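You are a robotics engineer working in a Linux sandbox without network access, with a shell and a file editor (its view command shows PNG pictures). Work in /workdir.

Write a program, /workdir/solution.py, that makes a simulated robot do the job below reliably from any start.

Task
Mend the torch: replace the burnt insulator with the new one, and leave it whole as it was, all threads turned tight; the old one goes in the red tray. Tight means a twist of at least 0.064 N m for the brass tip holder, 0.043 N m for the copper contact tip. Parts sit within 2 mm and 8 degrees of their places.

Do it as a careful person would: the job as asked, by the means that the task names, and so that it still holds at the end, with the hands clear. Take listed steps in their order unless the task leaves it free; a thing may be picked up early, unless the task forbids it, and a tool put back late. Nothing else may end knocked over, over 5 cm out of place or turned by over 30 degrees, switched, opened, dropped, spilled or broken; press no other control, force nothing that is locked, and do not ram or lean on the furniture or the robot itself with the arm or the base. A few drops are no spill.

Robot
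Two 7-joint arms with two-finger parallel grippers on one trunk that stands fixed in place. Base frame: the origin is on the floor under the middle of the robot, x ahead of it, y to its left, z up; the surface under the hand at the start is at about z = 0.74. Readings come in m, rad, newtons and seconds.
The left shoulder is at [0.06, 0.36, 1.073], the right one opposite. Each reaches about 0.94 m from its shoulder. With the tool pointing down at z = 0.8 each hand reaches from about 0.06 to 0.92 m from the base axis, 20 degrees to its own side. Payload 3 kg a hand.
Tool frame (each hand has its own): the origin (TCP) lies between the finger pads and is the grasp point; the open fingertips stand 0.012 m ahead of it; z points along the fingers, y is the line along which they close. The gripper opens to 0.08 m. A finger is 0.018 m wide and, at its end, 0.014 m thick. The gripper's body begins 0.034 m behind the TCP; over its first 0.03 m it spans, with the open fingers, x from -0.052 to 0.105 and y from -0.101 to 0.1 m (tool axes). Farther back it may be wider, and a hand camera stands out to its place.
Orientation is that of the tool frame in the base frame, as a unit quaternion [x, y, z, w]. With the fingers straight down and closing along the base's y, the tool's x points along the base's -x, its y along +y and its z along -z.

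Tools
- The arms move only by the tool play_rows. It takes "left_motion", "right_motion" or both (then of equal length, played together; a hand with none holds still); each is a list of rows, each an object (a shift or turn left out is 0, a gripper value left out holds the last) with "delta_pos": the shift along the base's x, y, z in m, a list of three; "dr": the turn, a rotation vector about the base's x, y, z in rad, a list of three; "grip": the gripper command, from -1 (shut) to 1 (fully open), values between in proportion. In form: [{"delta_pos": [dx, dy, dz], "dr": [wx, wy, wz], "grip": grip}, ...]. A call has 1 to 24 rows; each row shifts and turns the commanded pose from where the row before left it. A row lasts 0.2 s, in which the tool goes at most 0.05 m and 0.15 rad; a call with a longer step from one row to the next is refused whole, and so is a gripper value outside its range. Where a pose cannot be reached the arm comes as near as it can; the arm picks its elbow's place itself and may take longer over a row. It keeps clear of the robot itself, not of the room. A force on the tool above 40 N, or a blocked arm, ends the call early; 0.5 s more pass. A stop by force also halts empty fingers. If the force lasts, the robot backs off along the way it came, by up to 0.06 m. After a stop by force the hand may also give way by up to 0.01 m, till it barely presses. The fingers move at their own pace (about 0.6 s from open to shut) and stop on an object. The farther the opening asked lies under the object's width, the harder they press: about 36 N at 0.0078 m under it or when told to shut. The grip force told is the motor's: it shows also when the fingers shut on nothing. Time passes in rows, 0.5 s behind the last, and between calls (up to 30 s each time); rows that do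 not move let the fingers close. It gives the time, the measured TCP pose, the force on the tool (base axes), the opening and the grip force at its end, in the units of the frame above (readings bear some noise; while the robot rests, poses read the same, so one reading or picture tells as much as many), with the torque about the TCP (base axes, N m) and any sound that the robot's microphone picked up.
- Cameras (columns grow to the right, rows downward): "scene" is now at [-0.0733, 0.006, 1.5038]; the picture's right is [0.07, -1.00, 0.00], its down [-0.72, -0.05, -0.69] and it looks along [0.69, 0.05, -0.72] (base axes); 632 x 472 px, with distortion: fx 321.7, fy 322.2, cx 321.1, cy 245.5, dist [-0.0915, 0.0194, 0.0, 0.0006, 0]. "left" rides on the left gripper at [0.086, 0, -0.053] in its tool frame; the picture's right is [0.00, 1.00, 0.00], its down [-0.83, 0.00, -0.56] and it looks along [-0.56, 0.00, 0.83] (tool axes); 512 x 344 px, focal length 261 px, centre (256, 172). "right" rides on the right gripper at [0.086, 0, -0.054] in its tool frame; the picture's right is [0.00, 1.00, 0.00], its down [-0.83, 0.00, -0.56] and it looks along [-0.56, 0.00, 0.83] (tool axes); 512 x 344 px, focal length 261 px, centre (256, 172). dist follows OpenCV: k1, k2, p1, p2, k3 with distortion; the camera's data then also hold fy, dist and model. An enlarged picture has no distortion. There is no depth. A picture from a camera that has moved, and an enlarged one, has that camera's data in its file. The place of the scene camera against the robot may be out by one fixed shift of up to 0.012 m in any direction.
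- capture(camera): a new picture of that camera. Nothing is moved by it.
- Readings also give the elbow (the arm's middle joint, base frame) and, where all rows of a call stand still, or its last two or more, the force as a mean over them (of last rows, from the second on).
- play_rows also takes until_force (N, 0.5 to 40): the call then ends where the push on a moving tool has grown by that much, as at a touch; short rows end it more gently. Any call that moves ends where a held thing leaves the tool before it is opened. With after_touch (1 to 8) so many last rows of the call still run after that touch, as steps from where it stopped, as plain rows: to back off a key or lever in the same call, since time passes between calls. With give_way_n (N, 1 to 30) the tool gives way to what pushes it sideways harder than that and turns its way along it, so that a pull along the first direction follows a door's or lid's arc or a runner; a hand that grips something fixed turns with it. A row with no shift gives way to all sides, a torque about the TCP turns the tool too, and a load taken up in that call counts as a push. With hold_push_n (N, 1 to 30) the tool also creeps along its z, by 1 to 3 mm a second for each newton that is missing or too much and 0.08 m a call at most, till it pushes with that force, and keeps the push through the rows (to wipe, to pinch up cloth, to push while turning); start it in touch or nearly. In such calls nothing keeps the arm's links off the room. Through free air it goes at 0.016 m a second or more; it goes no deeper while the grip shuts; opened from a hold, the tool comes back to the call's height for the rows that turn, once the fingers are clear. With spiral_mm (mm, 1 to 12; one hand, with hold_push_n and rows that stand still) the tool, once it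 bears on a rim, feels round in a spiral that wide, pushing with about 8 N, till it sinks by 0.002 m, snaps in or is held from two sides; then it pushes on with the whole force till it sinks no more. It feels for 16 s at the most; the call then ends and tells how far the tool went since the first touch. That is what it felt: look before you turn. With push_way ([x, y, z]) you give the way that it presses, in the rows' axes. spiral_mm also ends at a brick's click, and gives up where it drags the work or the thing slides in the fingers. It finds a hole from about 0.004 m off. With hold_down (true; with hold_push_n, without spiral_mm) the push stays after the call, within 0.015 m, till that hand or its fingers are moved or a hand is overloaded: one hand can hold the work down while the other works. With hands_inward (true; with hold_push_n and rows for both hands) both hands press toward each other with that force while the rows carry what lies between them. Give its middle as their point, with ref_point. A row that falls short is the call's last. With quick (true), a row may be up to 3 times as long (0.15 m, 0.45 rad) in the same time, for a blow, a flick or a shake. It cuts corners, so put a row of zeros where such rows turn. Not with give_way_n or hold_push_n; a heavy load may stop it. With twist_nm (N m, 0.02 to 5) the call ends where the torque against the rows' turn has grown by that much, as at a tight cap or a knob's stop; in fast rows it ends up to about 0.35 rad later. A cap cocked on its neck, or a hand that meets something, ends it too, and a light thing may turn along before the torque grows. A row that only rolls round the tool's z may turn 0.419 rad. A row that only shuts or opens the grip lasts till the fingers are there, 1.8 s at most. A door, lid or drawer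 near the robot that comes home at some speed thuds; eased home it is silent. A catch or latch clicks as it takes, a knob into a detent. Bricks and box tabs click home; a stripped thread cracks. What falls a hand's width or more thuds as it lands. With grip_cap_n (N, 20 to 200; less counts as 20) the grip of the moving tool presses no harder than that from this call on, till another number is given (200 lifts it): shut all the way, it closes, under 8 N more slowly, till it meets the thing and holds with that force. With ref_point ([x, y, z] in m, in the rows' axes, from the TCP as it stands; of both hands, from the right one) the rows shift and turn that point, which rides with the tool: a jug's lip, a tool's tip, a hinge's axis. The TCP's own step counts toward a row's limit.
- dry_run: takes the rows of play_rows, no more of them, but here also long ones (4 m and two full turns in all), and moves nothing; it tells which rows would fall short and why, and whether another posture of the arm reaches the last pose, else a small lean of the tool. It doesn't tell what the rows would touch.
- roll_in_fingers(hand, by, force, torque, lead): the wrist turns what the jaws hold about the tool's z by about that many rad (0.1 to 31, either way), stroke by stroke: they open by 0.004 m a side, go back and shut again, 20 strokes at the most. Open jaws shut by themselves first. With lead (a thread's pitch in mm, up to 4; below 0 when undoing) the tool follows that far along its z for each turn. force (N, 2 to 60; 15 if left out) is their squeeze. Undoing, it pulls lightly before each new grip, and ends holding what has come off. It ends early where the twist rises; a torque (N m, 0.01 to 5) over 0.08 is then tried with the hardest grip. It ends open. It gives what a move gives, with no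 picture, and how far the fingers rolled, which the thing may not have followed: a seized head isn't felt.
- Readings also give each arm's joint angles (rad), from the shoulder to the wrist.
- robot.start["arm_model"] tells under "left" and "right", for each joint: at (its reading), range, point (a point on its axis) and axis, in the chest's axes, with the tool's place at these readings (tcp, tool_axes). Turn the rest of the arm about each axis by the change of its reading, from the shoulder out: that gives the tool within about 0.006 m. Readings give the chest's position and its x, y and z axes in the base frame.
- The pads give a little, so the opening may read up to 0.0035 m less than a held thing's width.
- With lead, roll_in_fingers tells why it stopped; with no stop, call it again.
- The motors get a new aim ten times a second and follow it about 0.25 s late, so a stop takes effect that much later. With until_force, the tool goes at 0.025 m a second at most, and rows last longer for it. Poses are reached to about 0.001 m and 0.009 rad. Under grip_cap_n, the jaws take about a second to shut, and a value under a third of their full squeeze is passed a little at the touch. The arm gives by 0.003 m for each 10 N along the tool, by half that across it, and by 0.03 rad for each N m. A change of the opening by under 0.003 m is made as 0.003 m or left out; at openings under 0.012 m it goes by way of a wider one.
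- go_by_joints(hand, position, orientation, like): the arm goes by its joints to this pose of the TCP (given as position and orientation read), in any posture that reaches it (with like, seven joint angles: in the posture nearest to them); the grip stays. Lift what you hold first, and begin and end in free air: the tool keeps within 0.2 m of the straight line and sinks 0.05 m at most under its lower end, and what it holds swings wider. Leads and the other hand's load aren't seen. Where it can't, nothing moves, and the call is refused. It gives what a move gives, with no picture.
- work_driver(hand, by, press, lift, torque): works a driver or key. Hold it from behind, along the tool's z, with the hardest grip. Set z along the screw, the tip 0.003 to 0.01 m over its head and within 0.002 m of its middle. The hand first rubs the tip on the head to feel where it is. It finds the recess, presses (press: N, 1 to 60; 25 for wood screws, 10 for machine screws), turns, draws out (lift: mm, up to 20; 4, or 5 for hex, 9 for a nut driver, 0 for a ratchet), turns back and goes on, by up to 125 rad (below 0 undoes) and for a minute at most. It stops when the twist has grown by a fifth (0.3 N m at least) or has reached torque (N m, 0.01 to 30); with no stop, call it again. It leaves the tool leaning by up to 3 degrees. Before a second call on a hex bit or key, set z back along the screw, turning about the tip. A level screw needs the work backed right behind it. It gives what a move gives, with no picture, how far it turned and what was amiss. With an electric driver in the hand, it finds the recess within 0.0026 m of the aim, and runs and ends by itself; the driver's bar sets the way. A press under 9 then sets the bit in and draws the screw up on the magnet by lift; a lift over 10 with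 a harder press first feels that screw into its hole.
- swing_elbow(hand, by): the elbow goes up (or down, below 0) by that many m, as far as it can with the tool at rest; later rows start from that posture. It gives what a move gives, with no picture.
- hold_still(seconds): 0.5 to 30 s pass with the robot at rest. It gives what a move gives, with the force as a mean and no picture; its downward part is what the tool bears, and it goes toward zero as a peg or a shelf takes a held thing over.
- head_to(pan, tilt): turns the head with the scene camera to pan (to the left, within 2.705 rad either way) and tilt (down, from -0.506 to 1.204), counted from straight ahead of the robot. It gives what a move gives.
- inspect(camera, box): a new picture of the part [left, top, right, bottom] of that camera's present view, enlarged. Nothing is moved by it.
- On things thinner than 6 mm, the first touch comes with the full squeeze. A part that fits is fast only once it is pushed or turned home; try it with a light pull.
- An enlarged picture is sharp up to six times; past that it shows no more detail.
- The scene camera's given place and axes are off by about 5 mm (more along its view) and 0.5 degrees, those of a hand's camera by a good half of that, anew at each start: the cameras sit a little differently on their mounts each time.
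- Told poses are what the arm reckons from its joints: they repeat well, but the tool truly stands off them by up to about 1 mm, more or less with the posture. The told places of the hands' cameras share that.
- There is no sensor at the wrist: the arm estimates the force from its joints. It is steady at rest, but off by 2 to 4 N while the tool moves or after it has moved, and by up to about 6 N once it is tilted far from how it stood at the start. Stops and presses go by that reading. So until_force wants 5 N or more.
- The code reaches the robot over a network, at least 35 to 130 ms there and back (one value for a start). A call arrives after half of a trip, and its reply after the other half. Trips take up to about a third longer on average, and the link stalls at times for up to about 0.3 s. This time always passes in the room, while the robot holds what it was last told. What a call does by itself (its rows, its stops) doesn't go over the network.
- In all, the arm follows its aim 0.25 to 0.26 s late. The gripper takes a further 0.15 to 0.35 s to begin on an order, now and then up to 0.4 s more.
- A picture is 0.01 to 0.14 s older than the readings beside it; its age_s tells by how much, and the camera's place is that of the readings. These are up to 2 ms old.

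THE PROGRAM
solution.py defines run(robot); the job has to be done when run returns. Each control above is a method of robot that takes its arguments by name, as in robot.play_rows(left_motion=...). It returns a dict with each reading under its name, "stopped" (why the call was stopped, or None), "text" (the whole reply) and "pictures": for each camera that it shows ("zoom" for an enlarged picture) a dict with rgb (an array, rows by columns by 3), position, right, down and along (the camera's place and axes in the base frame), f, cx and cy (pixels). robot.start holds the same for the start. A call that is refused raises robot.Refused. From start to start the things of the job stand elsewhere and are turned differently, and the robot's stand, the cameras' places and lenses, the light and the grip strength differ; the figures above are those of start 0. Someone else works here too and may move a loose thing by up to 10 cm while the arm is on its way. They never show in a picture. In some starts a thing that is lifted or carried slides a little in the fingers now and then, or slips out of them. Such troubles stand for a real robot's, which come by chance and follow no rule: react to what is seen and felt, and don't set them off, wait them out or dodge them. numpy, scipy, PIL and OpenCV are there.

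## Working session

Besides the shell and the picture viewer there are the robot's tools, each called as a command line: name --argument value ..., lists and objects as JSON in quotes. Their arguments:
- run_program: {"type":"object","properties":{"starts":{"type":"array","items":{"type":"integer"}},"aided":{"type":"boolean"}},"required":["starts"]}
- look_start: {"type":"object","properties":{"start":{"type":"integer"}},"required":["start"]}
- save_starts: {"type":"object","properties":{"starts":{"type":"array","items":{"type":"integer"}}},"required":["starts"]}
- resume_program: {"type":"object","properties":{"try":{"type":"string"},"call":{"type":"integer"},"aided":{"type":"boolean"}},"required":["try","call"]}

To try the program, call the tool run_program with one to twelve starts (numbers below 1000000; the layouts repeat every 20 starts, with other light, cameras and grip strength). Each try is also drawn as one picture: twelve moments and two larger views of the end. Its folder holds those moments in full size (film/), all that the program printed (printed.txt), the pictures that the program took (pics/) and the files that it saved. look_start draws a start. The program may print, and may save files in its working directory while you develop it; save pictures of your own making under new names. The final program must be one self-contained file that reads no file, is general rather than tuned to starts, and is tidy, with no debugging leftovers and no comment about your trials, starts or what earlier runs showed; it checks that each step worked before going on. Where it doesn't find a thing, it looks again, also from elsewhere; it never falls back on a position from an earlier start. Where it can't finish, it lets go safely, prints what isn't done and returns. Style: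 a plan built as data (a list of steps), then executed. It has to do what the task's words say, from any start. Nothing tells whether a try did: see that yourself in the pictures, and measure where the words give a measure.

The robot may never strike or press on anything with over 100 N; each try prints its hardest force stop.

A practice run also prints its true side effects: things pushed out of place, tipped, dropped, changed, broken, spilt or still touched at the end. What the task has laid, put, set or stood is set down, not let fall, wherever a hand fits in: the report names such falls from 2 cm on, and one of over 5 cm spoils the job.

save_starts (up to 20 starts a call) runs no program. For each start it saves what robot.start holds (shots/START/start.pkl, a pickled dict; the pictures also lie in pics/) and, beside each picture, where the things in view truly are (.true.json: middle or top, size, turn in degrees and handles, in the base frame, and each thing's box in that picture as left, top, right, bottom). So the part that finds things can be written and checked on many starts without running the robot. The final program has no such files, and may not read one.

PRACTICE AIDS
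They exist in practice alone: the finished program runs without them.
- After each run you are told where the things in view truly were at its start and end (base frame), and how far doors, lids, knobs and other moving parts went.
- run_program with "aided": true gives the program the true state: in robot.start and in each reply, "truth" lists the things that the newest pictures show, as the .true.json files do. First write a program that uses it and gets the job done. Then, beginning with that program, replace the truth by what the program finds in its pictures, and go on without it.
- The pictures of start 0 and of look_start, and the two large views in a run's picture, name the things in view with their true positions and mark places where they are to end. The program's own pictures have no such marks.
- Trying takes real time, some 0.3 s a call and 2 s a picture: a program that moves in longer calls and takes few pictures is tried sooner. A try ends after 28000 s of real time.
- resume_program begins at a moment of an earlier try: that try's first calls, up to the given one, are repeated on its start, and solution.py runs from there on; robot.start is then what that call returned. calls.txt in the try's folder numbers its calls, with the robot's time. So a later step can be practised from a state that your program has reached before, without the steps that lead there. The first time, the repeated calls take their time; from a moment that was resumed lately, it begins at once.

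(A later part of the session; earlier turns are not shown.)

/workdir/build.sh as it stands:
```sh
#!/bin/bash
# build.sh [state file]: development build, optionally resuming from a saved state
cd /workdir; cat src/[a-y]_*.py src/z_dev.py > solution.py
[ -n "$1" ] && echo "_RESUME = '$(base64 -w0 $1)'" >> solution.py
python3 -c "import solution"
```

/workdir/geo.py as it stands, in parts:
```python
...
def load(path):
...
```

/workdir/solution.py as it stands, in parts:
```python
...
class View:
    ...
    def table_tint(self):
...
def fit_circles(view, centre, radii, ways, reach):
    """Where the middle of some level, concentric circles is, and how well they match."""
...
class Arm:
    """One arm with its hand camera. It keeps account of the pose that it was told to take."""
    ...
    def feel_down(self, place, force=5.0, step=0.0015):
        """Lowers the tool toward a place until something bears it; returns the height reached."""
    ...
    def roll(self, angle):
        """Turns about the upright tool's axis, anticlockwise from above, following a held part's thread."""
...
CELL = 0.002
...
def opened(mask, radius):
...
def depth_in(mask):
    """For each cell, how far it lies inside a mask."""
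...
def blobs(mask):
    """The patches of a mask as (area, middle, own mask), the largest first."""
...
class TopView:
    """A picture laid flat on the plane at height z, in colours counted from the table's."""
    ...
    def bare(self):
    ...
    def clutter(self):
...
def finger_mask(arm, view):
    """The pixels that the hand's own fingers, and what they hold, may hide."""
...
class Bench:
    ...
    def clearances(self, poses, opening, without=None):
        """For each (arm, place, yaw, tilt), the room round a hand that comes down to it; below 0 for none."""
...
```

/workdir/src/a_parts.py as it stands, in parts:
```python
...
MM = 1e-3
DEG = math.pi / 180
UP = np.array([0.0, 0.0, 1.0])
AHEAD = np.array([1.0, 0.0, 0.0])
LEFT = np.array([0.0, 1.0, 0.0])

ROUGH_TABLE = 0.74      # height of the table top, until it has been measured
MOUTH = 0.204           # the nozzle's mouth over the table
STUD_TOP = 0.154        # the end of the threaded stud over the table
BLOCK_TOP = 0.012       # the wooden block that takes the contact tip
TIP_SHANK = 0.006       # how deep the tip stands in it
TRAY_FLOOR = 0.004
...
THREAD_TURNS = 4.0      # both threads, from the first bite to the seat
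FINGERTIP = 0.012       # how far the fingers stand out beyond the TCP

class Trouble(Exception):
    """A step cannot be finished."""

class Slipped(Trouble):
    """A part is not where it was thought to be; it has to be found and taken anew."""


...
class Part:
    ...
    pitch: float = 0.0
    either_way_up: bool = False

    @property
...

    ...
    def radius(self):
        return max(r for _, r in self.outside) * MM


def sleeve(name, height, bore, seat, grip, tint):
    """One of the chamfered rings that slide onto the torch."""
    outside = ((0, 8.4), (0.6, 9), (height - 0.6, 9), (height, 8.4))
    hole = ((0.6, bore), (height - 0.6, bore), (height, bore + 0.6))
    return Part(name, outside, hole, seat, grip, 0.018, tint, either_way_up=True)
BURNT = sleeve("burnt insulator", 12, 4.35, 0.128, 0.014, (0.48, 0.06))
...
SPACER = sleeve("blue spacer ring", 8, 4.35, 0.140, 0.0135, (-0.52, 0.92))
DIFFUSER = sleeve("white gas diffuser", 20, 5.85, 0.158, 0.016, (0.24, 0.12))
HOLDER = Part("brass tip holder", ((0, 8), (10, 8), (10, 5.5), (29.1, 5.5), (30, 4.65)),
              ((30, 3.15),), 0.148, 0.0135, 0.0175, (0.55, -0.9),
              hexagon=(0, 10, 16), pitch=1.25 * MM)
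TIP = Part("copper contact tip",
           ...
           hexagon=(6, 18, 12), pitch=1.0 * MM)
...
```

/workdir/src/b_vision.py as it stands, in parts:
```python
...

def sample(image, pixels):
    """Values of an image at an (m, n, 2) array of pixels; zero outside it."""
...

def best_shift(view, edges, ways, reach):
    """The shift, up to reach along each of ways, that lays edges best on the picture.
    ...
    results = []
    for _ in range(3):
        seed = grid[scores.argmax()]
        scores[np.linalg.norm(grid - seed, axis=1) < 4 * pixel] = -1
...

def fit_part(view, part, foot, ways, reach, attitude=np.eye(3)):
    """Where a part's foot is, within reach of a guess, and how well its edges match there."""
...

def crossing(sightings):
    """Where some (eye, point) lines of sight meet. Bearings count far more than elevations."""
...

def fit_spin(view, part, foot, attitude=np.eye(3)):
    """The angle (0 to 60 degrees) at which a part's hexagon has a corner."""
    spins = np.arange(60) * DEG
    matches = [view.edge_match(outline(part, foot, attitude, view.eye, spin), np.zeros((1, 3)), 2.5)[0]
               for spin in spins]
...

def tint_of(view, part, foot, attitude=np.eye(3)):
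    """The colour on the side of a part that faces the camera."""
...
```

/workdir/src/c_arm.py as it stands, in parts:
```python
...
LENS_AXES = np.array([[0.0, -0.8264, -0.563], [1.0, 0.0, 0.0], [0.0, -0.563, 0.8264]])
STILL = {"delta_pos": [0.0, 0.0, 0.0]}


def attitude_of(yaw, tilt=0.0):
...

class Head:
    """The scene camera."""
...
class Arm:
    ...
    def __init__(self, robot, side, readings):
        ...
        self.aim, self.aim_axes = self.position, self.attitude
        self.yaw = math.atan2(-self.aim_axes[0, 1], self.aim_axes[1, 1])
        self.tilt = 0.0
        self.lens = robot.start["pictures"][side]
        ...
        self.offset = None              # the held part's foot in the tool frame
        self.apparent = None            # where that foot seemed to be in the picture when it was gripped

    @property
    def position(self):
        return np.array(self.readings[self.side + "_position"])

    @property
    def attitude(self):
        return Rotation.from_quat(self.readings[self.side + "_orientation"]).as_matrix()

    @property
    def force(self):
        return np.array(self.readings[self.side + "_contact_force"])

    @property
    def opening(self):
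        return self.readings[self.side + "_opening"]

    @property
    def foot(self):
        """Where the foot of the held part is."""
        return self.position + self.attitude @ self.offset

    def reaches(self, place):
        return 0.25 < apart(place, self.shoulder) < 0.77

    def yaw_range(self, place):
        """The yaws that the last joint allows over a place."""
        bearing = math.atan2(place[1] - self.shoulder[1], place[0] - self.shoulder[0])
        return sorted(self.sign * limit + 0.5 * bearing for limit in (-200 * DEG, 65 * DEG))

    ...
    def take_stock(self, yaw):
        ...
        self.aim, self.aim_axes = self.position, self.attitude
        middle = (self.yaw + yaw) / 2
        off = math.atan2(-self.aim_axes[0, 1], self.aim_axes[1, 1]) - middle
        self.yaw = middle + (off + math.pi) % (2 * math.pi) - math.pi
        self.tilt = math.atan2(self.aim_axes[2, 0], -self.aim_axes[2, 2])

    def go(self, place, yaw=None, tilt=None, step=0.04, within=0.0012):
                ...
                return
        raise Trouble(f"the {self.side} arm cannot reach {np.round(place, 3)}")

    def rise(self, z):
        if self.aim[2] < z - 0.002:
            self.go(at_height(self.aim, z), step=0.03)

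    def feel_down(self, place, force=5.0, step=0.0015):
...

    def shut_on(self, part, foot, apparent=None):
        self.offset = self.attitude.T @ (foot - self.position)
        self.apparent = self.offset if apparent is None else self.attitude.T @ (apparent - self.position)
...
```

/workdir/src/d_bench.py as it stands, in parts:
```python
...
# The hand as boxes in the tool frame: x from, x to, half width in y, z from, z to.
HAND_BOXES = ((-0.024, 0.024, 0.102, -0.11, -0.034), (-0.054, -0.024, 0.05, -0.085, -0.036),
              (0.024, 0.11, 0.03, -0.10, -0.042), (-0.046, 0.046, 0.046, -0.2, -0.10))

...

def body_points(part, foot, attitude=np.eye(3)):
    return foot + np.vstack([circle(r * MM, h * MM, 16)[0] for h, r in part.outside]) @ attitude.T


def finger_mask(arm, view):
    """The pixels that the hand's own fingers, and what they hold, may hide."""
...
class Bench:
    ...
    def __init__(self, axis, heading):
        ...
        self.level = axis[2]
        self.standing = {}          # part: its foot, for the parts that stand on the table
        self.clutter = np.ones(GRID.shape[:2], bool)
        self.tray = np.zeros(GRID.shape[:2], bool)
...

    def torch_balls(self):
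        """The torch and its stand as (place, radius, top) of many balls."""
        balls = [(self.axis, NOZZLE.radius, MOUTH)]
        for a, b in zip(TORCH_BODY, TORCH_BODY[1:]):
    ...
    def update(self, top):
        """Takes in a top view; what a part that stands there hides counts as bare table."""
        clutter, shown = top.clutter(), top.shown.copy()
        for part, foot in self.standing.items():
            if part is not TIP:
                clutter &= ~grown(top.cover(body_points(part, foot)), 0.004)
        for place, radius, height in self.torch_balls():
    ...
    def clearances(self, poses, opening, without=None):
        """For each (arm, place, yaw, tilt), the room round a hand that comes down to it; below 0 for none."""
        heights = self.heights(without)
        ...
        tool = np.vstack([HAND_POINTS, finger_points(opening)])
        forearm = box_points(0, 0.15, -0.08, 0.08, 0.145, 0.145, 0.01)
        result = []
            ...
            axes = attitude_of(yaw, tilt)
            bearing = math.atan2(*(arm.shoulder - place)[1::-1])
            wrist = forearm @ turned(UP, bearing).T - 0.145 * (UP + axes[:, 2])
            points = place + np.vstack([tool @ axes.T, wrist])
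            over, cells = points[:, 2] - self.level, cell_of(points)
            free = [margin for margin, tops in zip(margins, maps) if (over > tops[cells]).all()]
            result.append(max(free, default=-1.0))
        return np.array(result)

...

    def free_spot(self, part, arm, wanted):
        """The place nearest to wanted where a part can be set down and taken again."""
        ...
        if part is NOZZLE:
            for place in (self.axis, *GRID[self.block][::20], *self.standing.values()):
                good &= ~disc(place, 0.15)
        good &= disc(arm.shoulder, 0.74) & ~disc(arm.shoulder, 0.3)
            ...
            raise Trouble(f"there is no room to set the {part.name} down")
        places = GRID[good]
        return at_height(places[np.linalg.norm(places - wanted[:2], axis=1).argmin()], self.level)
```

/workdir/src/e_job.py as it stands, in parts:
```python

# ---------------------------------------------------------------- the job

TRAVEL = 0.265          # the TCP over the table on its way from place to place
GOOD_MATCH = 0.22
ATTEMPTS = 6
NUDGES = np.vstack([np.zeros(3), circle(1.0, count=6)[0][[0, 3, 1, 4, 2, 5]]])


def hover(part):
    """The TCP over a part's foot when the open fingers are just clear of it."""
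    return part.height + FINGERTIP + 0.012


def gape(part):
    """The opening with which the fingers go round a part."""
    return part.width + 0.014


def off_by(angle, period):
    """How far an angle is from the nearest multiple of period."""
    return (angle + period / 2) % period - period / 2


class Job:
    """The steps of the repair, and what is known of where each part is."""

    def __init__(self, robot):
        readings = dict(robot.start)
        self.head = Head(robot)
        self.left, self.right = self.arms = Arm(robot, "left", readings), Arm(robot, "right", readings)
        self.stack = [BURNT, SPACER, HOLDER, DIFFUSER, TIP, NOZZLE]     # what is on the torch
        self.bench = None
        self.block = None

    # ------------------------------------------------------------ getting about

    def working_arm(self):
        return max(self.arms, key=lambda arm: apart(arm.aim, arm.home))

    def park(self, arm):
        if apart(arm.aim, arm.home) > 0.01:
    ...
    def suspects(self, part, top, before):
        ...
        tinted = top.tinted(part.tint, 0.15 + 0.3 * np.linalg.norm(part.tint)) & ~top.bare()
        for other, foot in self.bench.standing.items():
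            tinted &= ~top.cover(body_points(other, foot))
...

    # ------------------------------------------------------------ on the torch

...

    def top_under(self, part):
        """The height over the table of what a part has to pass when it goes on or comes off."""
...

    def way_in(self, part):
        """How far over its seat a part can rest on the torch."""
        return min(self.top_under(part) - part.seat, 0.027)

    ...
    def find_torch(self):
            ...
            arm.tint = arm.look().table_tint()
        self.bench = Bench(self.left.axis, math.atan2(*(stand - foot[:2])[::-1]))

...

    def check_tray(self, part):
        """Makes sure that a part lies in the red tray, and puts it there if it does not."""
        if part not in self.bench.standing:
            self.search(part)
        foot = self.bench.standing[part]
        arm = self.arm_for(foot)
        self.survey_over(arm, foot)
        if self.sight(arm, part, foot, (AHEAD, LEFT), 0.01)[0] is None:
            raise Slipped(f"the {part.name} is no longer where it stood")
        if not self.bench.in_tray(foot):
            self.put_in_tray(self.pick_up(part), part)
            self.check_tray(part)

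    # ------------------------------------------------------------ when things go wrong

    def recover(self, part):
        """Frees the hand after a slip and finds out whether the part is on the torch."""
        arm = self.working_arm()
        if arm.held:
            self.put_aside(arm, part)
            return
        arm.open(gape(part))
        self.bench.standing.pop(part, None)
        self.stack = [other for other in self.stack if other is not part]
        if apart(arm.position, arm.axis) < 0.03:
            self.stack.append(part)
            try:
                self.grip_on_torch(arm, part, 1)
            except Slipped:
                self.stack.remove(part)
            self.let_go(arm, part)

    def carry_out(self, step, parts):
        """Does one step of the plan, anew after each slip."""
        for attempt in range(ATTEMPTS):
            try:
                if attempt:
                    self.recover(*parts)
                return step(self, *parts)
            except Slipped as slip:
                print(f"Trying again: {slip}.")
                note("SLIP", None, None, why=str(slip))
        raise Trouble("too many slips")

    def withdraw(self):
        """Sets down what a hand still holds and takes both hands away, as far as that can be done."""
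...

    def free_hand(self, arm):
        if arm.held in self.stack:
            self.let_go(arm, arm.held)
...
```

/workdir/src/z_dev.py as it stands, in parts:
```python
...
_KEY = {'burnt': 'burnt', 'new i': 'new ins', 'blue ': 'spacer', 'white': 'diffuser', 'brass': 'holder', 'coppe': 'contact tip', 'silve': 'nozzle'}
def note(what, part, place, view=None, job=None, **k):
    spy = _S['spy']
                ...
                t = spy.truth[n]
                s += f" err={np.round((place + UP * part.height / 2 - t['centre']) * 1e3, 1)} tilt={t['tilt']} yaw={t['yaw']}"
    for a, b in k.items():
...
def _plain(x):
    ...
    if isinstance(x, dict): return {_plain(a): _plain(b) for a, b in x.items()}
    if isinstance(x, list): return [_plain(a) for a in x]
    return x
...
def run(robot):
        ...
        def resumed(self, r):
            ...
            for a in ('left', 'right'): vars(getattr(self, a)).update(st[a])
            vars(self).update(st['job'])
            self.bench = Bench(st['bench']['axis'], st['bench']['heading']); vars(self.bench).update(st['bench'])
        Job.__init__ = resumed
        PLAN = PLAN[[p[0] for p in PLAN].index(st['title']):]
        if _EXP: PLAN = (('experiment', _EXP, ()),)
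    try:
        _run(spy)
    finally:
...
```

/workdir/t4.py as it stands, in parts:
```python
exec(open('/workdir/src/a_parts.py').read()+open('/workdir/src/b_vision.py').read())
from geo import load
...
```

```bash
cd /workdir && mkdir -p old && cp -r src old/src_v1 && python3 - <<'E'
import json,glob
for s in range(20):
    t=json.load(open(glob.glob(f'shots/{s}/pics/*scene.true.json')[0]))
    t=t if isinstance(t,list) else t.get('things',t)
    d={x['name']:x.get('centre') for x in t}
    n=d.get('silver nozzle'); i=d.get('new insulator')
    print(s,n and n[:2], i and n and [round(i[0]-n[0],3),round(i[1]-n[1],3)], end=' | ')
E
python3 - <<'E'
import re
def sub(path, pairs):
    s=open(path).read()
    for a,b in pairs:
        assert s.count(a)==1,(path,a,s.count(a))
        s=s.replace(a,b)
    open(path,'w').write(s)

sub('/workdir/src/a_parts.py',[
('''LEFT = np.array([0.0, 1.0, 0.0])
''','''LEFT = np.array([0.0, 1.0, 0.0])
UPRIGHT = np.eye(3)
'''),
('''class Slipped(Trouble):
    """A part is not where it was thought to be; it has to be found and taken anew."""''',
'''class Setback(Trouble):
    """A part or a hand is not where it was thought to be; the step has to be begun anew."""'''),
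('''    either_way_up: bool = False
''','''    droop: float = 0.0      # how far its top sinks when it lies on its side
    either_way_up: bool = False
'''),
('''hexagon=(0, 10, 16), pitch=1.25 * MM)''','''hexagon=(0, 10, 16), pitch=1.25 * MM, droop=7 * DEG)'''),
])
sub('/workdir/src/b_vision.py',[
('''def sample(image, pixels):''','''def off_by(angle, period):
    """How far an angle is from the nearest multiple of period."""
    return (angle + period / 2) % period - period / 2


def heading_of(vector):
    return math.atan2(vector[1], vector[0])


def sample(image, pixels):'''),
('''def best_shift(view, edges, ways, reach):''','''def best_shift(view, edges, ways, reach, tries=3):'''),
('''    for _ in range(3):
        seed''','''    for _ in range(tries):
        seed'''),
('''def fit_part(view, part, foot, ways, reach, attitude=np.eye(3)):''','''def fit_part(view, part, foot, ways, reach, attitude=UPRIGHT):'''),
('''def crossing(sightings):''','''def fit_lying(view, part, middle, reach, heading, spread):
    """The foot and attitude of a part on its side with its top near a heading, and the match."""
    step = 6 * DEG if part is not NOZZLE else 4 * DEG
    for _ in range(2):
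        fits = []
        for angle in heading + np.arange(-spread, spread + step / 2, step):
            attitude = turned(UP, angle) @ turned(LEFT, 90 * DEG + part.droop)
            foot = middle - attitude[:, 2] * part.height / 2
            edges = outline(part, foot, attitude, view.eye, 30 * DEG if part.hexagon else None)
            shift, match = best_shift(view, edges, (AHEAD, LEFT), reach, tries=1)
            fits.append((match, angle, middle + shift, foot + shift, attitude))
        match, heading, middle, foot, attitude = max(fits, key=lambda fit: fit[0])
        reach, spread, step = 0.002, step, step / 4
    return foot, attitude, match


def crossing(sightings):'''),
('''def fit_spin(view, part, foot, attitude=np.eye(3)):
    """The angle (0 to 60 degrees) at which a part's hexagon has a corner."""''','''def fit_spin(view, part, foot):
    """The angle (0 to 60 degrees) at which an upright part's hexagon has a corner."""'''),
('''outline(part, foot, attitude, view.eye, spin), np.zeros''','''outline(part, foot, UPRIGHT, view.eye, spin), np.zeros'''),
('''def tint_of(view, part, foot, attitude=np.eye(3)):''','''def tint_of(view, part, foot, attitude=UPRIGHT):'''),
])
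sub('/workdir/src/c_arm.py',[
('''STILL = {"delta_pos": [0.0, 0.0, 0.0]}
''','''STILL = {"delta_pos": [0.0, 0.0, 0.0]}
REST_POSTURE = [0.0, -0.9, 0.0, 2.65, 0.0, 1.37, 0.0]
'''),
('''class Head:''','''def finger_depth(tilt):
    """How far the lowest corner of a finger is under the TCP."""
    return FINGERTIP * math.cos(tilt) + 0.009 * abs(math.sin(tilt))


def body_points(part, foot, attitude=UPRIGHT):
    return foot + np.vstack([circle(r * MM, h * MM, 16)[0] for h, r in part.outside]) @ attitude.T


class Head:'''),
('''        self.apparent = None            # where that foot seemed to be in the picture when it was gripped
''','''        self.apparent = None            # where that foot seemed to be in the picture when it was gripped
        self.lean = 0.0                 # the tilt at which the held part is upright
'''),
('''    def reaches(self, place):
        return 0.25 < apart(place, self.shoulder) < 0.77
''','''    @property
    def twisted(self):
        """Tells whether the shoulder has wound itself up toward the ends of its joints."""
        angles = self.readings[self.side + "_joint angles"]
        return max(abs(angles[0]), abs(angles[2])) > 1.5

    def can_take(self, place, yaw, tilt):
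        """Tells whether a pose is within reach. A strongly tilted hand has to lean away from the shoulder."""
        low, high = self.yaw_range(place)
        wrist = place - 0.2 * attitude_of(yaw, tilt)[:, 2]
        aside = off_by(heading_of(wrist - place) - heading_of(place - self.shoulder), 2 * math.pi)
        if abs(tilt) > 26 * DEG and abs(aside) > 95 * DEG:
            return False
        return low < yaw < high and 0.25 < apart(wrist, self.shoulder) < 0.77

    def place_over(self, spot, yaw, tilt):
        """Where the TCP is when the held part is over a spot and it, or a finger, comes down on it."""
        axes = attitude_of(yaw, tilt)
        points = body_points(self.held, axes @ self.offset, attitude_of(yaw, tilt - self.lean) @ FINGERS_DOWN)
        return spot - at_height(points.mean(0), min(points[:, 2].min(), -finger_depth(tilt) - 0.001))
'''),
('''        bearing = math.atan2(place[1] - self.shoulder[1], place[0] - self.shoulder[0])
''','''        bearing = heading_of(place - self.shoulder)
'''),
('''        middle = (self.yaw + yaw) / 2
        off = math.atan2(-self.aim_axes[0, 1], self.aim_axes[1, 1]) - middle
        self.yaw = middle + (off + math.pi) % (2 * math.pi) - math.pi
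''','''        middle = (self.yaw + yaw) / 2
        self.yaw = middle + off_by(heading_of(self.aim_axes[:, 1]) - 90 * DEG - middle, 2 * math.pi)
'''),
('''        self.yaw = math.atan2(-self.aim_axes[0, 1], self.aim_axes[1, 1])
''','''        self.yaw = off_by(heading_of(self.aim_axes[:, 1]) - 90 * DEG, 2 * math.pi)
'''),
('''        raise Trouble(f"the {self.side} arm cannot reach {np.round(place, 3)}")

    def rise(self, z):
        if self.aim[2] < z - 0.002:
            self.go(at_height(self.aim, z), step=0.03)
''','''        self.take_stock(self.yaw)
        raise Setback(f"the {self.side} arm does not reach {np.round(place, 3)}")

    def rise(self, z):
        if self.aim[2] < z - 0.002 and self.move(at_height(self.aim, z), step=0.03, rest=1):
            raise Trouble(f"the {self.side} hand is caught on something")

    def park(self):
        """Takes the hand to its side of the robot, and there unwinds the shoulder if need be."""
        if apart(self.aim, self.home) > 0.01:
            self.rise(ROUGH_TABLE + TRAVEL + 0.04)
            self.move(self.home, 0.0, 0.0, rest=1)
        if self.twisted:
            self.readings.update(self.robot.go_by_joints(
                hand=self.side, position=self.home.tolist(), orientation=[0, 1, 0, 0], like=REST_POSTURE))
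            self.take_stock(0.0)
        if np.linalg.norm(self.position - self.home) > 0.005:
            self.go(self.home, 0.0, 0.0)
'''),
('''    def shut_on(self, part, foot, apparent=None):
''','''    def shut_on(self, part, foot, apparent=None, lean=0.0):
        self.lean = lean
'''),
])
sub('/workdir/src/a_parts.py',[('''FINGERTIP = 0.012 ''','''TRAVEL = 0.265          # the TCP over the table on its way from place to place
FINGERTIP = 0.012 ''')])
sub('/workdir/src/d_bench.py',[
('''HAND_BOXES = ((-0.024, 0.024, 0.102, -0.11, -0.034), (-0.054, -0.024, 0.05, -0.085, -0.036),
              (0.024, 0.11, 0.03, -0.10, -0.042), (-0.046, 0.046, 0.046, -0.2, -0.10))''',
'''HAND_BOXES = ((-0.024, 0.024, 0.102, -0.11, -0.034), (-0.053, -0.024, 0.05, -0.085, -0.040),
              (0.024, 0.082, 0.03, -0.10, -0.042), (0.082, 0.108, 0.03, -0.10, -0.056),
              (-0.048, 0.048, 0.048, -0.29, -0.10))'''),
('''def body_points(part, foot, attitude=np.eye(3)):
    return foot + np.vstack([circle(r * MM, h * MM, 16)[0] for h, r in part.outside]) @ attitude.T


''',''),
('''        self.standing = {}          # part: its foot, for the parts that stand on the table
''','''        self.stack = [BURNT, SPACER, HOLDER, DIFFUSER, TIP, NOZZLE]     # what is on the torch
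        self.places = {}            # part: its foot and attitude, for the parts on the table
'''),
('''    def torch_balls(self):
        """The torch and its stand as (place, radius, top) of many balls."""
        balls = [(self.axis, NOZZLE.radius, MOUTH)]''','''    def top_of_torch(self, without=None):
        """The height of the torch over the table, with all that is on it but for one part."""
        return max([STUD_TOP] + [part.seat + part.height for part in self.stack if part is not without])

    def torch_balls(self):
        """The torch and its stand as (place, radius, top) of many balls."""
        balls = [(self.axis, NOZZLE.radius, self.top_of_torch())]'''),
('''        for part, foot in self.standing.items():
            if part is not TIP:
                clutter &= ~grown(top.cover(body_points(part, foot)), 0.004)''','''        for part, place in self.places.items():
            clutter &= ~grown(top.cover(body_points(part, *place)), 0.004) | self.block'''),
('''        """Takes in a top view; what a part that stands there hides counts as bare table."""''','''        """Takes in a top view; what one of the parts hides in it counts as bare table."""'''),
('''        for part, foot in self.standing.items():
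            if part is not without:
                self.stamp(heights, foot, part.radius, foot[2] - self.level + part.height)''','''        for part, (foot, _) in self.places.items():
            if part is not without:
                self.stamp(heights, foot, part.radius, foot[2] - self.level + part.height)'''),
('''        """For each (arm, place, yaw, tilt), the room round a hand that comes down to it; below 0 for none."""''',
'''        """For each (arm, place, yaw, tilt), the room round a hand that comes down to it.

        It is a little below 0 where only the fingers may brush something, and -1 where the hand cannot go.
        """'''),
('''            bearing = math.atan2(*(arm.shoulder - place)[1::-1])
            wrist = forearm @ turned(UP, bearing).T - 0.145 * (UP + axes[:, 2])
            points = place + np.vstack([tool @ axes.T, wrist])
            over, cells = points[:, 2] - self.level, cell_of(points)
            free = [margin for margin, tops in zip(margins, maps) if (over > tops[cells]).all()]
            result.append(max(free, default=-1.0))
''','''            wrist = forearm @ turned(UP, heading_of(arm.shoulder - place)).T - 0.145 * axes[:, 2]
            points = place + np.vstack([wrist, tool @ axes.T])
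            over, cells = points[:, 2] - self.level, cell_of(points)
            touching = over <= heights[cells]
            if touching[:len(wrist) + len(HAND_POINTS)].any() or not arm.can_take(place, yaw, tilt):
                result.append(-1.0)
            else:
                free = [margin for margin, tops in zip(margins, maps) if (over > tops[cells]).all()]
                result.append(max(free, default=-0.004 - 0.0001 * touching.sum()))
'''),
('''box_points(0, 0.15, -0.08, 0.08, 0.145, 0.145, 0.01)''','''box_points(0, 0.15, -0.08, 0.08, 0, 0, 0.01)'''),
('''    def free_spot(self, part, arm, wanted):''','''    def floor_at(self, place):
        """The height over the table of what a part at a place rests on."""
        return BLOCK_TOP if self.block[cell_of(place)] else TRAY_FLOOR * self.in_tray(place)

    def free_spot(self, part, arm, wanted):'''),
('''            for place in (self.axis, *GRID[self.block][::20], *self.standing.values()):
                good &= ~disc(place, 0.15)''','''            for place in (self.axis, *GRID[self.block][::20], *(foot for foot, _ in self.places.values())):
                good &= ~disc(place, 0.15)'''),
('''        places = GRID[good]
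        return at_height(places[np.linalg.norm(places - wanted[:2], axis=1).argmin()], self.level)''',
'''        cost = np.linalg.norm(GRID[good] - wanted[:2], axis=1) + 3 * np.maximum(part.grip + 0.012 - room[good], 0)
        return at_height(GRID[good][cost.argmin()], self.level)'''),
])
E
sed -i 's/Slipped/Setback/g' src/*.py
```

```text
0 [0.55, 0.02] [-0.003, 0.138] | 1 [0.6, 0.12] [0.071, 0.088] | 2 [0.55, -0.08] [0.004, -0.163] | 3 [0.55, 0.07] [0.01, 0.118] | 4 [0.55, 0.12] [-0.016, -0.071] | 5 [0.55, 0.12] [0.112, -0.144] | 6 [0.55, 0.02] [0.071, 0.089] | 7 [0.6, -0.08] [-0.042, 0.074] | 8 [0.55, 0.02] [-0.051, -0.046] | 9 [0.55, 0.12] [0.125, -0.154] | 10 [0.6, -0.03] [-0.07, 0.042] | 11 [0.55, 0.02] [-0.033, 0.077] | 12 [0.6, 0.07] [-0.17, 0.149] | 13 [0.55, -0.08] [-0.055, 0.122] | 14 [0.65, 0.07] [-0.042, 0.084] | 15 [0.55, 0.02] [-0.136, 0.105] | 16 [0.6, 0.07] [0.098, 0.081] | 17 [0.55, -0.03] [-0.016, 0.081] | 18 [0.55, 0.12] [0.118, -0.108] | 19 [0.65, -0.03] [-0.088, -0.005] | 
```

```bash
cd /workdir && python3 - <<'E'
s=open('src/e_job.py').read()
head='''

# ---------------------------------------------------------------- the job

GOOD_MATCH = 0.22       # for a part that is expected at a place
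SURE_MATCH = 0.35       # for one that is searched for
FAINT_MATCH = 0.1       # for one on the torch, whose neighbours blur its edges
ATTEMPTS = 8
YAWS = np.arange(-16, 17) * 15 * DEG
STEEP_TILT = 50 * DEG   # the most that the hand can tilt with its fingertips at the table
NUDGES = np.vstack([np.zeros(3), circle(1.0, count=6)[0][[0, 3, 1, 4, 2, 5]]])


def hover(part):
    """The TCP over a part's foot when the open fingers are just clear of it."""
    return part.height + FINGERTIP + 0.012


def gape(part):
    """The opening with which the fingers go round a part."""
    return part.width + 0.014


def is_upright(attitude):
    return attitude[2, 2] > 0.9


def grip_place(part, foot, attitude, tilt):
    """Where the TCP goes to grip a part that stands or lies."""
    lowest = finger_depth(tilt) + 0.0015
    if is_upright(attitude):
        return foot + UP * max(part.grip, lowest)
    return at_height(foot + attitude[:, 2] * (part.grip - 0.002), foot[2] - part.underside + lowest)


def grips(part, foot, attitude):
    """The ways to take a part, as (foot, attitude, yaw, tilt, lean, drawback).

    A part that has fallen over is best taken with the hand tilted steeply over its top,
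    since tilting the hand the other way then stands it up.
    """
    if is_upright(attitude):
        return [(foot, attitude, yaw, tilt, tilt, abs(tilt) * 0.1)
                for yaw in YAWS for tilt in (0.0, -15 * DEG, -25 * DEG)]
    ends = [(foot, attitude)]
    if part.either_way_up:
        ends.append((foot + attitude[:, 2] * part.height, turned(UP, math.pi) @ attitude))
    ways = []
    for end in ends:
        heading = heading_of(end[1][:, 2])
        ways.append((*end, heading, STEEP_TILT, STEEP_TILT - 90 * DEG - part.droop, 0.0))
        ways += [(*end, heading + half_turns * math.pi, tilt,
                  tilt + (90 * DEG + part.droop) * (1 if half_turns % 2 else -1), 0.03 + abs(tilt) * 0.02)
                 for half_turns in range(-2, 3) for tilt in (0.0, -25 * DEG, 25 * DEG)]
    return ways


class Job:
    """The steps of the repair."""

    def __init__(self, robot):
        readings = dict(robot.start)
        self.head = Head(robot)
        self.left, self.right = self.arms = Arm(robot, "left", readings), Arm(robot, "right", readings)
        self.bench = None
        self.block = None

    # ------------------------------------------------------------ getting about

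    def working_arm(self):
        return max(self.arms, key=lambda arm: apart(arm.aim, arm.home))

    def arm_for(self, place):
        """The left arm does the work unless a place is much nearer to the right one."""
        return self.right if apart(place, self.right.shoulder) < apart(place, self.left.shoulder) - 0.1 else self.left

    def park_hands(self):
        for arm in self.arms:
            arm.park()

    def travel(self, arm, place, yaw, tilt=0.0):
        """Takes a hand to a place from above, with the other hand out of the way."""
        (self.right if arm is self.left else self.left).park()
        if apart(arm.aim, place) > 0.015 or abs(yaw - arm.yaw) + abs(tilt - arm.tilt) > 0.02:
            if arm.twisted and not arm.held:
                arm.park()
            height = arm.axis[2] + TRAVEL + (0.025 if arm.held is NOZZLE or tilt or arm.tilt else 0.0)
            arm.rise(height)
            arm.go(at_height(place, max(height, place[2])), yaw, tilt)
        if np.linalg.norm(arm.aim - place) > 0.002:
            arm.go(place, yaw, step=0.03)

    def survey_over(self, arm, place):
        """Goes high over a place and brings the map round it up to date."""
        self.travel(arm, at_height(place, arm.axis[2] + TRAVEL + 0.025), 0.0)
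        self.glance(arm)

    def roomiest(self, part, poses, drawbacks=0.0):
        """Which of some (arm, place, yaw, tilt) leaves most room round the hand at a part."""
        room = self.bench.clearances(poses, gape(part), part)
        merit = room - drawbacks - [0.001 * abs(yaw) for _, _, yaw, _ in poses]
        if merit.max() < -0.5:
            raise Trouble(f"there is no room for the hand at the {part.name}")
        note("room", part, poses[merit.argmax()][1], room=room[merit.argmax()] * 1e3, pose=np.array(poses[merit.argmax()][2:]) / DEG)
        return merit.argmax()

    # ------------------------------------------------------------ looking round

    def lookouts(self):
        """Cameras that overlook the table, one after another."""
        yield self.head
        for arm in self.arms:
            arm.go(np.array([0.36, 0.12 * arm.sign, 1.25]), 0.0, 0.0)
            yield arm
            arm.park()

    def sight_torch(self):
        """The middle of the blue stand and the foot of the nozzle next to it, roughly."""
        for camera in self.lookouts():
            view = camera.look()
            top = TopView(view, ROUGH_TABLE + 0.01, view.table_tint())
            table = grown(opened(top.bare(), 0.02), 0.05)
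            for area, stand, _ in blobs(opened(top.tinted(TINT_STAND, 0.5) & table, 0.004))[:3]:
                if area < 0.001:
                    break
                guess = at_height(stand, ROUGH_TABLE + NOZZLE.seat)
                foot, match = fit_part(camera.look(guess + UP * 0.04, 0.17), NOZZLE, guess, (AHEAD, LEFT), 0.11)
                note("torch", None, foot, match=match)
                if match > GOOD_MATCH:
                    return stand, foot
        raise Trouble("the torch is not to be seen")

    def glance(self, arm):
        """Brings the map of the bench up to date with what a hand sees from where it is."""
        view = arm.look()
        top = TopView(view, arm.axis[2] + 0.004, arm.tint, finger_mask(arm, view))
        self.bench.update(top)
        return top

    def surveys(self, *places):
        """Top views of the bench: over the given places, then from either side of the torch."""
        stations = [(self.arm_for(place), place - AHEAD * 0.1) for place in places]
        for arm in sorted(self.arms, key=lambda arm: apart(arm.aim, arm.home), reverse=True):
            stations.append((arm, arm.axis + [-0.17, 0.1 * arm.sign, 0]))
        for arm, place in stations:
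            self.travel(arm, np.array([max(place[0], 0.34), place[1], arm.axis[2] + 0.42]), 0.0)
            yield self.glance(arm)

    def sight(self, arm, part, foot, ways, reach, needed=GOOD_MATCH):
        """The foot of an upright part near a guess, or None; also the picture."""
        view = arm.look(foot + UP * part.height / 2, 0.012 + np.max(reach) + 0.7 * part.height)
        found, match = fit_part(view, part, foot, ways, reach)
        off_tint = np.linalg.norm(tint_of(view, part, found) - arm.tint - part.tint)
        note("sight", part, found, match=match, tint=off_tint, view=view, moved=found - foot)
        return (found if match > needed and off_tint < 0.5 else None), view

    def sight_lying(self, arm, part, middle, reach, heading=0.0, spread=math.pi):
        """The foot and attitude of a part that lies on its side near a guess, or None."""
        view = arm.look(middle, 0.02 + reach + 0.7 * part.height)
        foot, attitude, match = fit_lying(view, part, middle, reach, heading, spread)
        off_tint = np.linalg.norm(tint_of(view, part, foot, attitude) - arm.tint - part.tint)
        note("lying", part, foot, match=match, tint=off_tint, view=view, axis=attitude[:, 2], heading=heading_of(attitude[:, 2]) / DEG)
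        return (foot, attitude) if match > SURE_MATCH and off_tint < 0.5 else None

    def sight_on_torch(self, arm, part, over=0.006):
        """Where a part's foot is on the torch's axis, up to so far over its seat, or None; also the picture."""
        self.travel(arm, arm.axis + UP * (max(part.seat + hover(part), STUD_TOP + 0.024) + over), arm.yaw)
        return self.sight(arm, part, arm.axis + UP * (part.seat + over / 2), (UP,), over / 2 + 0.001, FAINT_MATCH)

    def is_seated(self, arm, part):
        """Tells whether a part is down in its seat; in doubt, the far side is viewed as well."""
        gaps = []
        for _ in range(2):
            foot, _ = self.sight_on_torch(arm, part)
            if foot is not None:
                gaps.append(foot[2] - arm.axis[2] - part.seat)
                if np.mean(gaps) < 0.0008 + 0.0004 * len(gaps):
                    return True
            low, high = arm.yaw_range(arm.axis)
            arm.roll(np.clip(arm.yaw + math.copysign(math.pi, low + high - 2 * arm.yaw), low, high) - arm.yaw)
        return False

    def suspects(self, part, top, known, last):
        """Patches of a top view that may be a part, first those that are new and near where it last was."""
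        tinted = top.tinted(part.tint, 0.15 + 0.3 * np.linalg.norm(part.tint)) & ~top.bare()
        fresh = ~grown(known, CELL)
        allowed = grown(opened(top.bare() | self.bench.tray, 0.012), 0.05) & ~grown(self.bench.walls, 0.01)
        for other, place in self.bench.places.items():
            allowed &= ~top.cover(body_points(other, *place))
        size = 2 * part.radius * (part.height + part.radius)
        ranked = []
        for doubt, mask in ((0.0, tinted & fresh), (1.0, top.clutter() & fresh & ~self.bench.tray), (1.5, tinted)):
            for area, middle, _ in blobs(opened(mask & allowed, CELL)):
                if 0.12 * size < area < 3 * size and apart(middle, self.bench.axis) < 0.7:
                    ranked.append((doubt + abs(math.log(area / size)) + apart(middle, last) / 0.15, *middle))
        return [at_height(suspect[1:], top.z) for suspect in sorted(ranked)[:5]]

    def identify(self, part, eye, point):
        """Looks from close by for a part, upright or lying, that eye has seen in line with point."""
        arm = self.arm_for(point)
        floor = arm.axis[2] + self.bench.floor_at(point)
        standing, lying = (point + (eye - point) * (floor + rise - point[2]) / (eye[2] - point[2])
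                           for rise in (part.height / 2, part.underside))
        self.travel(arm, at_height(lying, arm.axis[2] + TRAVEL + 0.025), 0.0)
        reach = 0.015 + 0.25 * part.height
        foot, _ = self.sight(arm, part, at_height(standing, floor), (AHEAD, LEFT), reach, SURE_MATCH)
        place = self.sight_lying(arm, part, lying, reach) if foot is None else (foot, UPRIGHT)
        if place is not None:
            self.bench.places[part] = place
        return place is not None

    def search(self, part):
        """Finds a part anywhere on the table, beginning under the hand that has missed it."""
        last, known, tried = self.working_arm().position, self.bench.clutter & ~self.bench.tray, []
        for top in self.surveys(last):
            for point in self.suspects(part, top, known, last):
                if all(apart(point, other) > 0.012 for other in tried):
                    tried.append(point)
                    if self.identify(part, top.view.eye, point):
                        return
        raise Trouble(f"the {part.name} is not to be found")

    # ------------------------------------------------------------ on the table

    def locate(self, arm, part, foot, yaw):
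        """Views a standing part from two sides; returns its foot, with the hand over it at about that yaw."""
        def look(reach):
            found, view = self.sight(arm, part, foot, (AHEAD, LEFT), reach)
            if found is None:
                raise Setback(f"the {part.name} is no longer where it stood")
            sightings.append((view.eye, found))
            return found, view

        sightings = []
        high = foot + UP * (hover(part) + 0.02)
        if self.bench.clearances([(arm, high, angle, 0.0) for angle in YAWS if arm.can_take(high, angle, 0.0)],
                                 gape(part), part).min() < 0.008:
            high = at_height(foot, arm.axis[2] + TRAVEL)
        self.travel(arm, high, yaw + math.copysign(90 * DEG, sum(arm.yaw_range(foot)) - 2 * yaw))
        foot, view = look(0.012)
        if part.hexagon:
            yaw += off_by(fit_spin(view, part, foot) - yaw, 60 * DEG)
        arm.go(at_height(foot, high[2]), yaw)
        arm.go(foot + UP * hover(part), step=0.03)
        look(0.004)
        return at_height(crossing(sightings), foot[2])

    def take(self, part):
        """Takes a part from the table or the block, in whatever way there is room for; returns the arm."""
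        if part not in self.bench.places:
            self.search(part)
        place = self.bench.places[part]
        nearest = self.arm_for(place[0])
        self.survey_over(nearest, place[0])
        ways = [(arm, *way) for arm in self.arms for way in grips(part, *place)]
        poses = [(arm, grip_place(part, foot, attitude, tilt), yaw, tilt) for arm, foot, attitude, yaw, tilt, *_ in ways]
        drawbacks = np.array([way[-1] + 0.02 * (way[0] is not nearest) for way in ways])
        arm, foot, attitude, yaw, tilt, lean, _ = ways[self.roomiest(part, poses, drawbacks)]
        arm.open(gape(part))
        if lean:
            self.close_in_askew(arm, part, foot, attitude, yaw, tilt, lean)
        else:
            self.close_in(arm, part, self.locate(arm, part, foot, yaw))
        del self.bench.places[part]
        arm.move(arm.aim + UP * 0.012, step=0.004)
        return arm

    def pick_up(self, part):
        """Takes a part upright in an upright hand, if need be after moving it; returns the arm."""
        for _ in range(5):
            arm = self.take(part)
            if not arm.lean:
                return arm
            self.put_aside(arm, part)
        raise Trouble(f"the {part.name} cannot be stood up")

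    def lower_fingers(self, arm, part, place):
        if arm.feel_down(place, 8.0, 0.004) > place[2] + 0.002:
            raise Setback(f"something is in the way of the fingers at the {part.name}")
        arm.go(place, within=0.0005)

    def close_in(self, arm, part, foot):
        """Lowers the open fingers round an upright part and grips it."""
        self.lower_fingers(arm, part, foot + UP * part.grip)
        seen = None
        if part not in self.bench.stack:
            seen, _ = self.sight(arm, part, foot, (AHEAD, LEFT), 0.004)
            if seen is None or apart(seen, foot) > 0.003:
                raise Setback(f"the {part.name} is not between the fingers")
        arm.shut_on(part, foot, seen)

    def close_in_askew(self, arm, part, foot, attitude, yaw, tilt, lean):
        """Grips a part that lies, or one that only a tilted hand can get at."""
        self.travel(arm, grip_place(part, foot, attitude, tilt) + UP * 0.045, yaw, tilt)
        heading = heading_of(attitude[:, 2])
        if is_upright(attitude):
            foot, _ = self.sight(arm, part, foot, (AHEAD, LEFT), 0.008)
        else:
            middle = foot + attitude[:, 2] * part.height / 2
            foot, attitude = self.sight_lying(arm, part, middle, 0.012, heading, 18 * DEG) or (None, attitude)
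        if foot is None:
            raise Setback(f"the {part.name} is no longer where it was")
        place = grip_place(part, foot, attitude, tilt)
        arm.go(at_height(place, arm.aim[2]), yaw + off_by(heading_of(attitude[:, 2]) - heading, 2 * math.pi))
        self.lower_fingers(arm, part, place)
        arm.shut_on(part, foot, lean=lean)
        arm.offset[1] = 0.0

    def let_go(self, arm, part):
        """Opens the hand on a part that is borne, and draws it clear."""
        arm.open(gape(part))
        arm.go(arm.aim + UP * (hover(part) - part.grip + 0.006), step=0.01)

    def resting_pose(self, arm, part, spot):
        """The yaw and tilt for setting the held part down: upright if the grip allows, else ready for that."""
        if abs(arm.lean) < 50 * DEG:
            tilts = arm.lean + np.array([0, 6, 12, 18] if arm.lean else [0]) * DEG
            poses = [(arm, arm.place_over(spot, yaw, tilt), yaw, tilt) for yaw in YAWS for tilt in tilts]
            drawbacks = np.array([0.1 * (tilt - arm.lean) for *_, tilt in poses])
        else:
            tilt = arm.lean - math.copysign(90 * DEG + part.droop, arm.lean)
            poses = [(arm, arm.place_over(spot, yaw, tilt), yaw, tilt) for yaw in YAWS]
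            next_grips = [(arm, spot + UP * 0.02, off_by(yaw + math.pi * (arm.lean > 0) + aside, 2 * math.pi), STEEP_TILT)
                          for yaw in YAWS for aside in (-15 * DEG, 15 * DEG)]
            drawbacks = -self.bench.clearances(next_grips, gape(part), part).reshape(-1, 2).min(1)
        return poses[self.roomiest(part, poses, drawbacks)][2:]

    def touch_down(self, arm, part, spot, yaw, tilt):
        """Lowers the held part until the surface at a spot bears it."""
        place = arm.place_over(spot, yaw, tilt)
        self.travel(arm, place + UP * 0.014, yaw, tilt)
        if arm.feel_down(place - UP * 0.008) > place[2] + 0.011:
            raise Setback(f"something is in the way under the {part.name}")

    def leave(self, arm, part, z):
        """Lets go of a part that rests at the height z, and notes where it has come to rest."""
        foot = at_height(arm.foot, z)
        top = attitude_of(arm.yaw, arm.tilt - arm.lean) @ -UP
        self.let_go(arm, part)
        if arm.lean:
            self.travel(arm, at_height(foot, arm.axis[2] + TRAVEL), 0.0)
        if top[2] > 0.9:
            foot, _ = self.sight(arm, part, foot, (AHEAD, LEFT), 0.012 if arm.lean else 0.008)
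            place = None if foot is None else (foot, UPRIGHT)
        else:
            place = self.sight_lying(arm, part, foot + UP * part.underside + top * part.height / 2, 0.02,
                                     heading_of(top), 24 * DEG)
        if place is None:
            raise Setback(f"the {part.name} has not stayed where it was put")
        self.bench.places[part] = place

    def set_down(self, arm, part, choose_spot):
        """Sets the held part down on a spot that is chosen anew from what the hand sees on its way."""
        spot = choose_spot()
        for _ in range(4):
            self.survey_over(arm, spot)
            spot, planned = choose_spot(), spot
            if apart(spot, planned) < 0.04:
                break
        self.touch_down(arm, part, spot, *self.resting_pose(arm, part, spot))
        self.leave(arm, part, spot[2])

    def put_on_table(self, arm, part):
        """The nozzle goes well out of the way, and so does a part for which the hand has to tilt."""
        ahead, aside = (-0.15, 0.39) if part is NOZZLE else (-0.17, 0.16) if arm.lean else (-0.12, 0.08)
        wanted = arm.axis + [ahead, aside if arm is self.left else 0.0, 0]
        self.set_down(arm, part, lambda: at_height(self.bench.free_spot(part, arm, wanted), arm.axis[2]))

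    def put_in_tray(self, arm, part):
        def middle_of_tray():
            depth = depth_in(self.bench.tray)
            if depth.max() < 0.02:
                list(self.surveys())
                raise Setback("the red tray is no longer where it stood")
            return at_height(GRID[depth > depth.max() - 0.004].mean(0), arm.axis[2] + TRAY_FLOOR)

        self.set_down(arm, part, middle_of_tray)

    def put_in_block(self, arm, part):
        """Stands the contact tip in a hole of the block, after a touch that tells how it sits in the jaws."""
        self.survey_over(arm, self.block)
        hole = self.block
        yaw, tilt = self.resting_pose(arm, part, hole)
        for above, reach in ((0.06, 0.025), (0.02, 0.003)):
            self.travel(arm, hole + UP * (part.grip + above), yaw)
            view = arm.look(hole, reach + 0.02)
            hole, match = fit_circles(view, hole, (3.7 * MM,), (AHEAD, LEFT), reach)
            note("hole", None, hole, match=match, view=view)
            if match < 0.4:
                raise Setback("the holes in the wooden block are not to be seen")
        self.touch_down(arm, part, self.block, yaw, tilt)
        arm.offset = arm.attitude.T @ (at_height(arm.foot, hole[2]) - arm.position)
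        arm.move(arm.aim + UP * 0.003, rest=1)
        if not arm.lean:
            arm.offset = self.in_hand(arm, part, arm.offset, 0.008)
        if not self.insert(arm, part, hole, 1.0 * MM):
            raise Setback(f"the {part.name} does not go into the block")
        arm.feel_down(arm.aim - UP * TIP_SHANK)
        self.leave(arm, part, hole[2] - TIP_SHANK)

    def put_aside(self, arm, part):
        if part is BURNT and not arm.lean:
            self.put_in_tray(arm, part)
        elif part is TIP and arm is self.left and abs(arm.lean) < 50 * DEG:
            self.put_in_block(arm, part)
        else:
            self.put_on_table(arm, part)

'''
i=s.index('    # ------------------------------------------------------------ on the torch')
t=s[i:]
def rep(a,b):
    global t
    assert t.count(a)==1,(a,t.count(a))
    t=t.replace(a,b)
a=t.index('    def top_under'); b=t.index('    def way_in')
t=t[:a]+t[b:]
t=t.replace('self.top_under(part)','self.bench.top_of_torch(part)').replace('self.stack','self.bench.stack').replace('self.bench.standing','self.bench.places')
rep("math.atan2(*(stand - foot[:2])[::-1])","heading_of(stand - foot[:2])")
a=t.index('    def check_tray'); b=t.index('    def carry_out')
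t=t[:a]+'''    def check_tray(self, part):
        """Makes sure that a part lies in the red tray, and puts it there if it does not."""
        foot, _ = self.bench.places.pop(part, (None, None))
        if foot is None or not self.identify(part, foot + UP, foot):
            self.search(part)
        self.glance(self.working_arm())
        if not self.bench.in_tray(self.bench.places[part][0]):
            self.put_in_tray(self.pick_up(part), part)
            self.check_tray(part)

    # ------------------------------------------------------------ when things go wrong

    def recover(self, part=None):
        """Frees the hand after a setback and finds out whether the part is on the torch."""
        arm = self.working_arm()
        if arm.held:
            self.free_hand(arm)
        elif part:
            arm.open(gape(part))
            self.bench.places.pop(part, None)
            if apart(arm.position, arm.axis) < 0.03:
                self.feel_for(arm, part)
        else:
            self.park_hands()

    def feel_for(self, arm, part):
        """Finds out with the jaws whether a part is on the torch."""
        if part not in self.bench.stack:
            self.bench.stack.append(part)
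        try:
            self.grip_on_torch(arm, part, 1)
        except Setback:
            self.bench.stack.remove(part)
        self.let_go(arm, part)

    def free_hand(self, arm):
        if arm.held in self.bench.stack:
            self.let_go(arm, arm.held)
        elif arm.held:
            self.put_aside(arm, arm.held)

'''+t[b:]
a=t.index('\n    def free_hand', t.index('def withdraw')); b=t.index('\n\nPLAN = (')
t=t[:a]+t[b:]
t=t.replace('''"""Does one step of the plan, anew after each slip."""''','''"""Does one step of the plan, anew after each setback."""''').replace("except Setback as slip:","except Setback as setback:").replace('{slip}','{setback}').replace('str(slip)','str(setback)').replace("too many slips","too many setbacks")
open('src/e_job.py','w').write(head+t)
s=open('src/a_parts.py').read()
s=s.replace('''        return max(r for _, r in self.outside) * MM
''','''        return max(r for _, r in self.outside) * MM

    @property
    def underside(self):
        """How high the middle of its foot is when it lies on its side."""
        return self.radius
''')
open('src/a_parts.py','w').write(s)
E
sed -i 's/part\.underside/part.radius/g' src/e_job.py && python3 - <<'E'
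s=open('/workdir/src/a_parts.py').read()
a=s.index('\n    @property\n    def underside'); b=s.index('\n\ndef sleeve')
open('/workdir/src/a_parts.py','w').write(s[:a]+s[b:])
s=open('/workdir/src/z_dev.py').read()
s=s.replace("def note(what, part, place, view=None, job=None, **k):","def note(what, part, place, view=None, job=None, axis=UP, **k):").replace("place + UP * part.height / 2 - t['centre']","place + axis * part.height / 2 - t['centre']")
s=s.replace("""    if isinstance(x, list): return [_plain(a) for a in x]""","""    if isinstance(x, list): return [_plain(a) for a in x]""")
s=s.replace("""            vars(self).update(st['job'])
""","""            if 'stack' in st['job']: st['bench']['stack'] = st['job'].pop('stack')
            if 'standing' in st['bench']: st['bench']['places'] = {p: (f, UPRIGHT) for p, f in st['bench'].pop('standing').items()}
            vars(self).update(st['job'])
""")
open('/workdir/src/z_dev.py','w').write(s)
E
./build.sh; python3 -m pyflakes solution.py 2>&1 | head; sed -n '/def withdraw/,/^PLAN/p' src/e_job.py
```

```text
python3.13: No module named pyflakes
    def withdraw(self):
        """Sets down what a hand still holds and takes both hands away, as far as that can be done."""
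        arm = self.working_arm()
        for action in (lambda: self.free_hand(arm), self.park_hands):
            try:
                action()
            except (Trouble, arm.robot.Refused) as trouble:
                print(f"While withdrawing: {trouble}.")


PLAN = (
```

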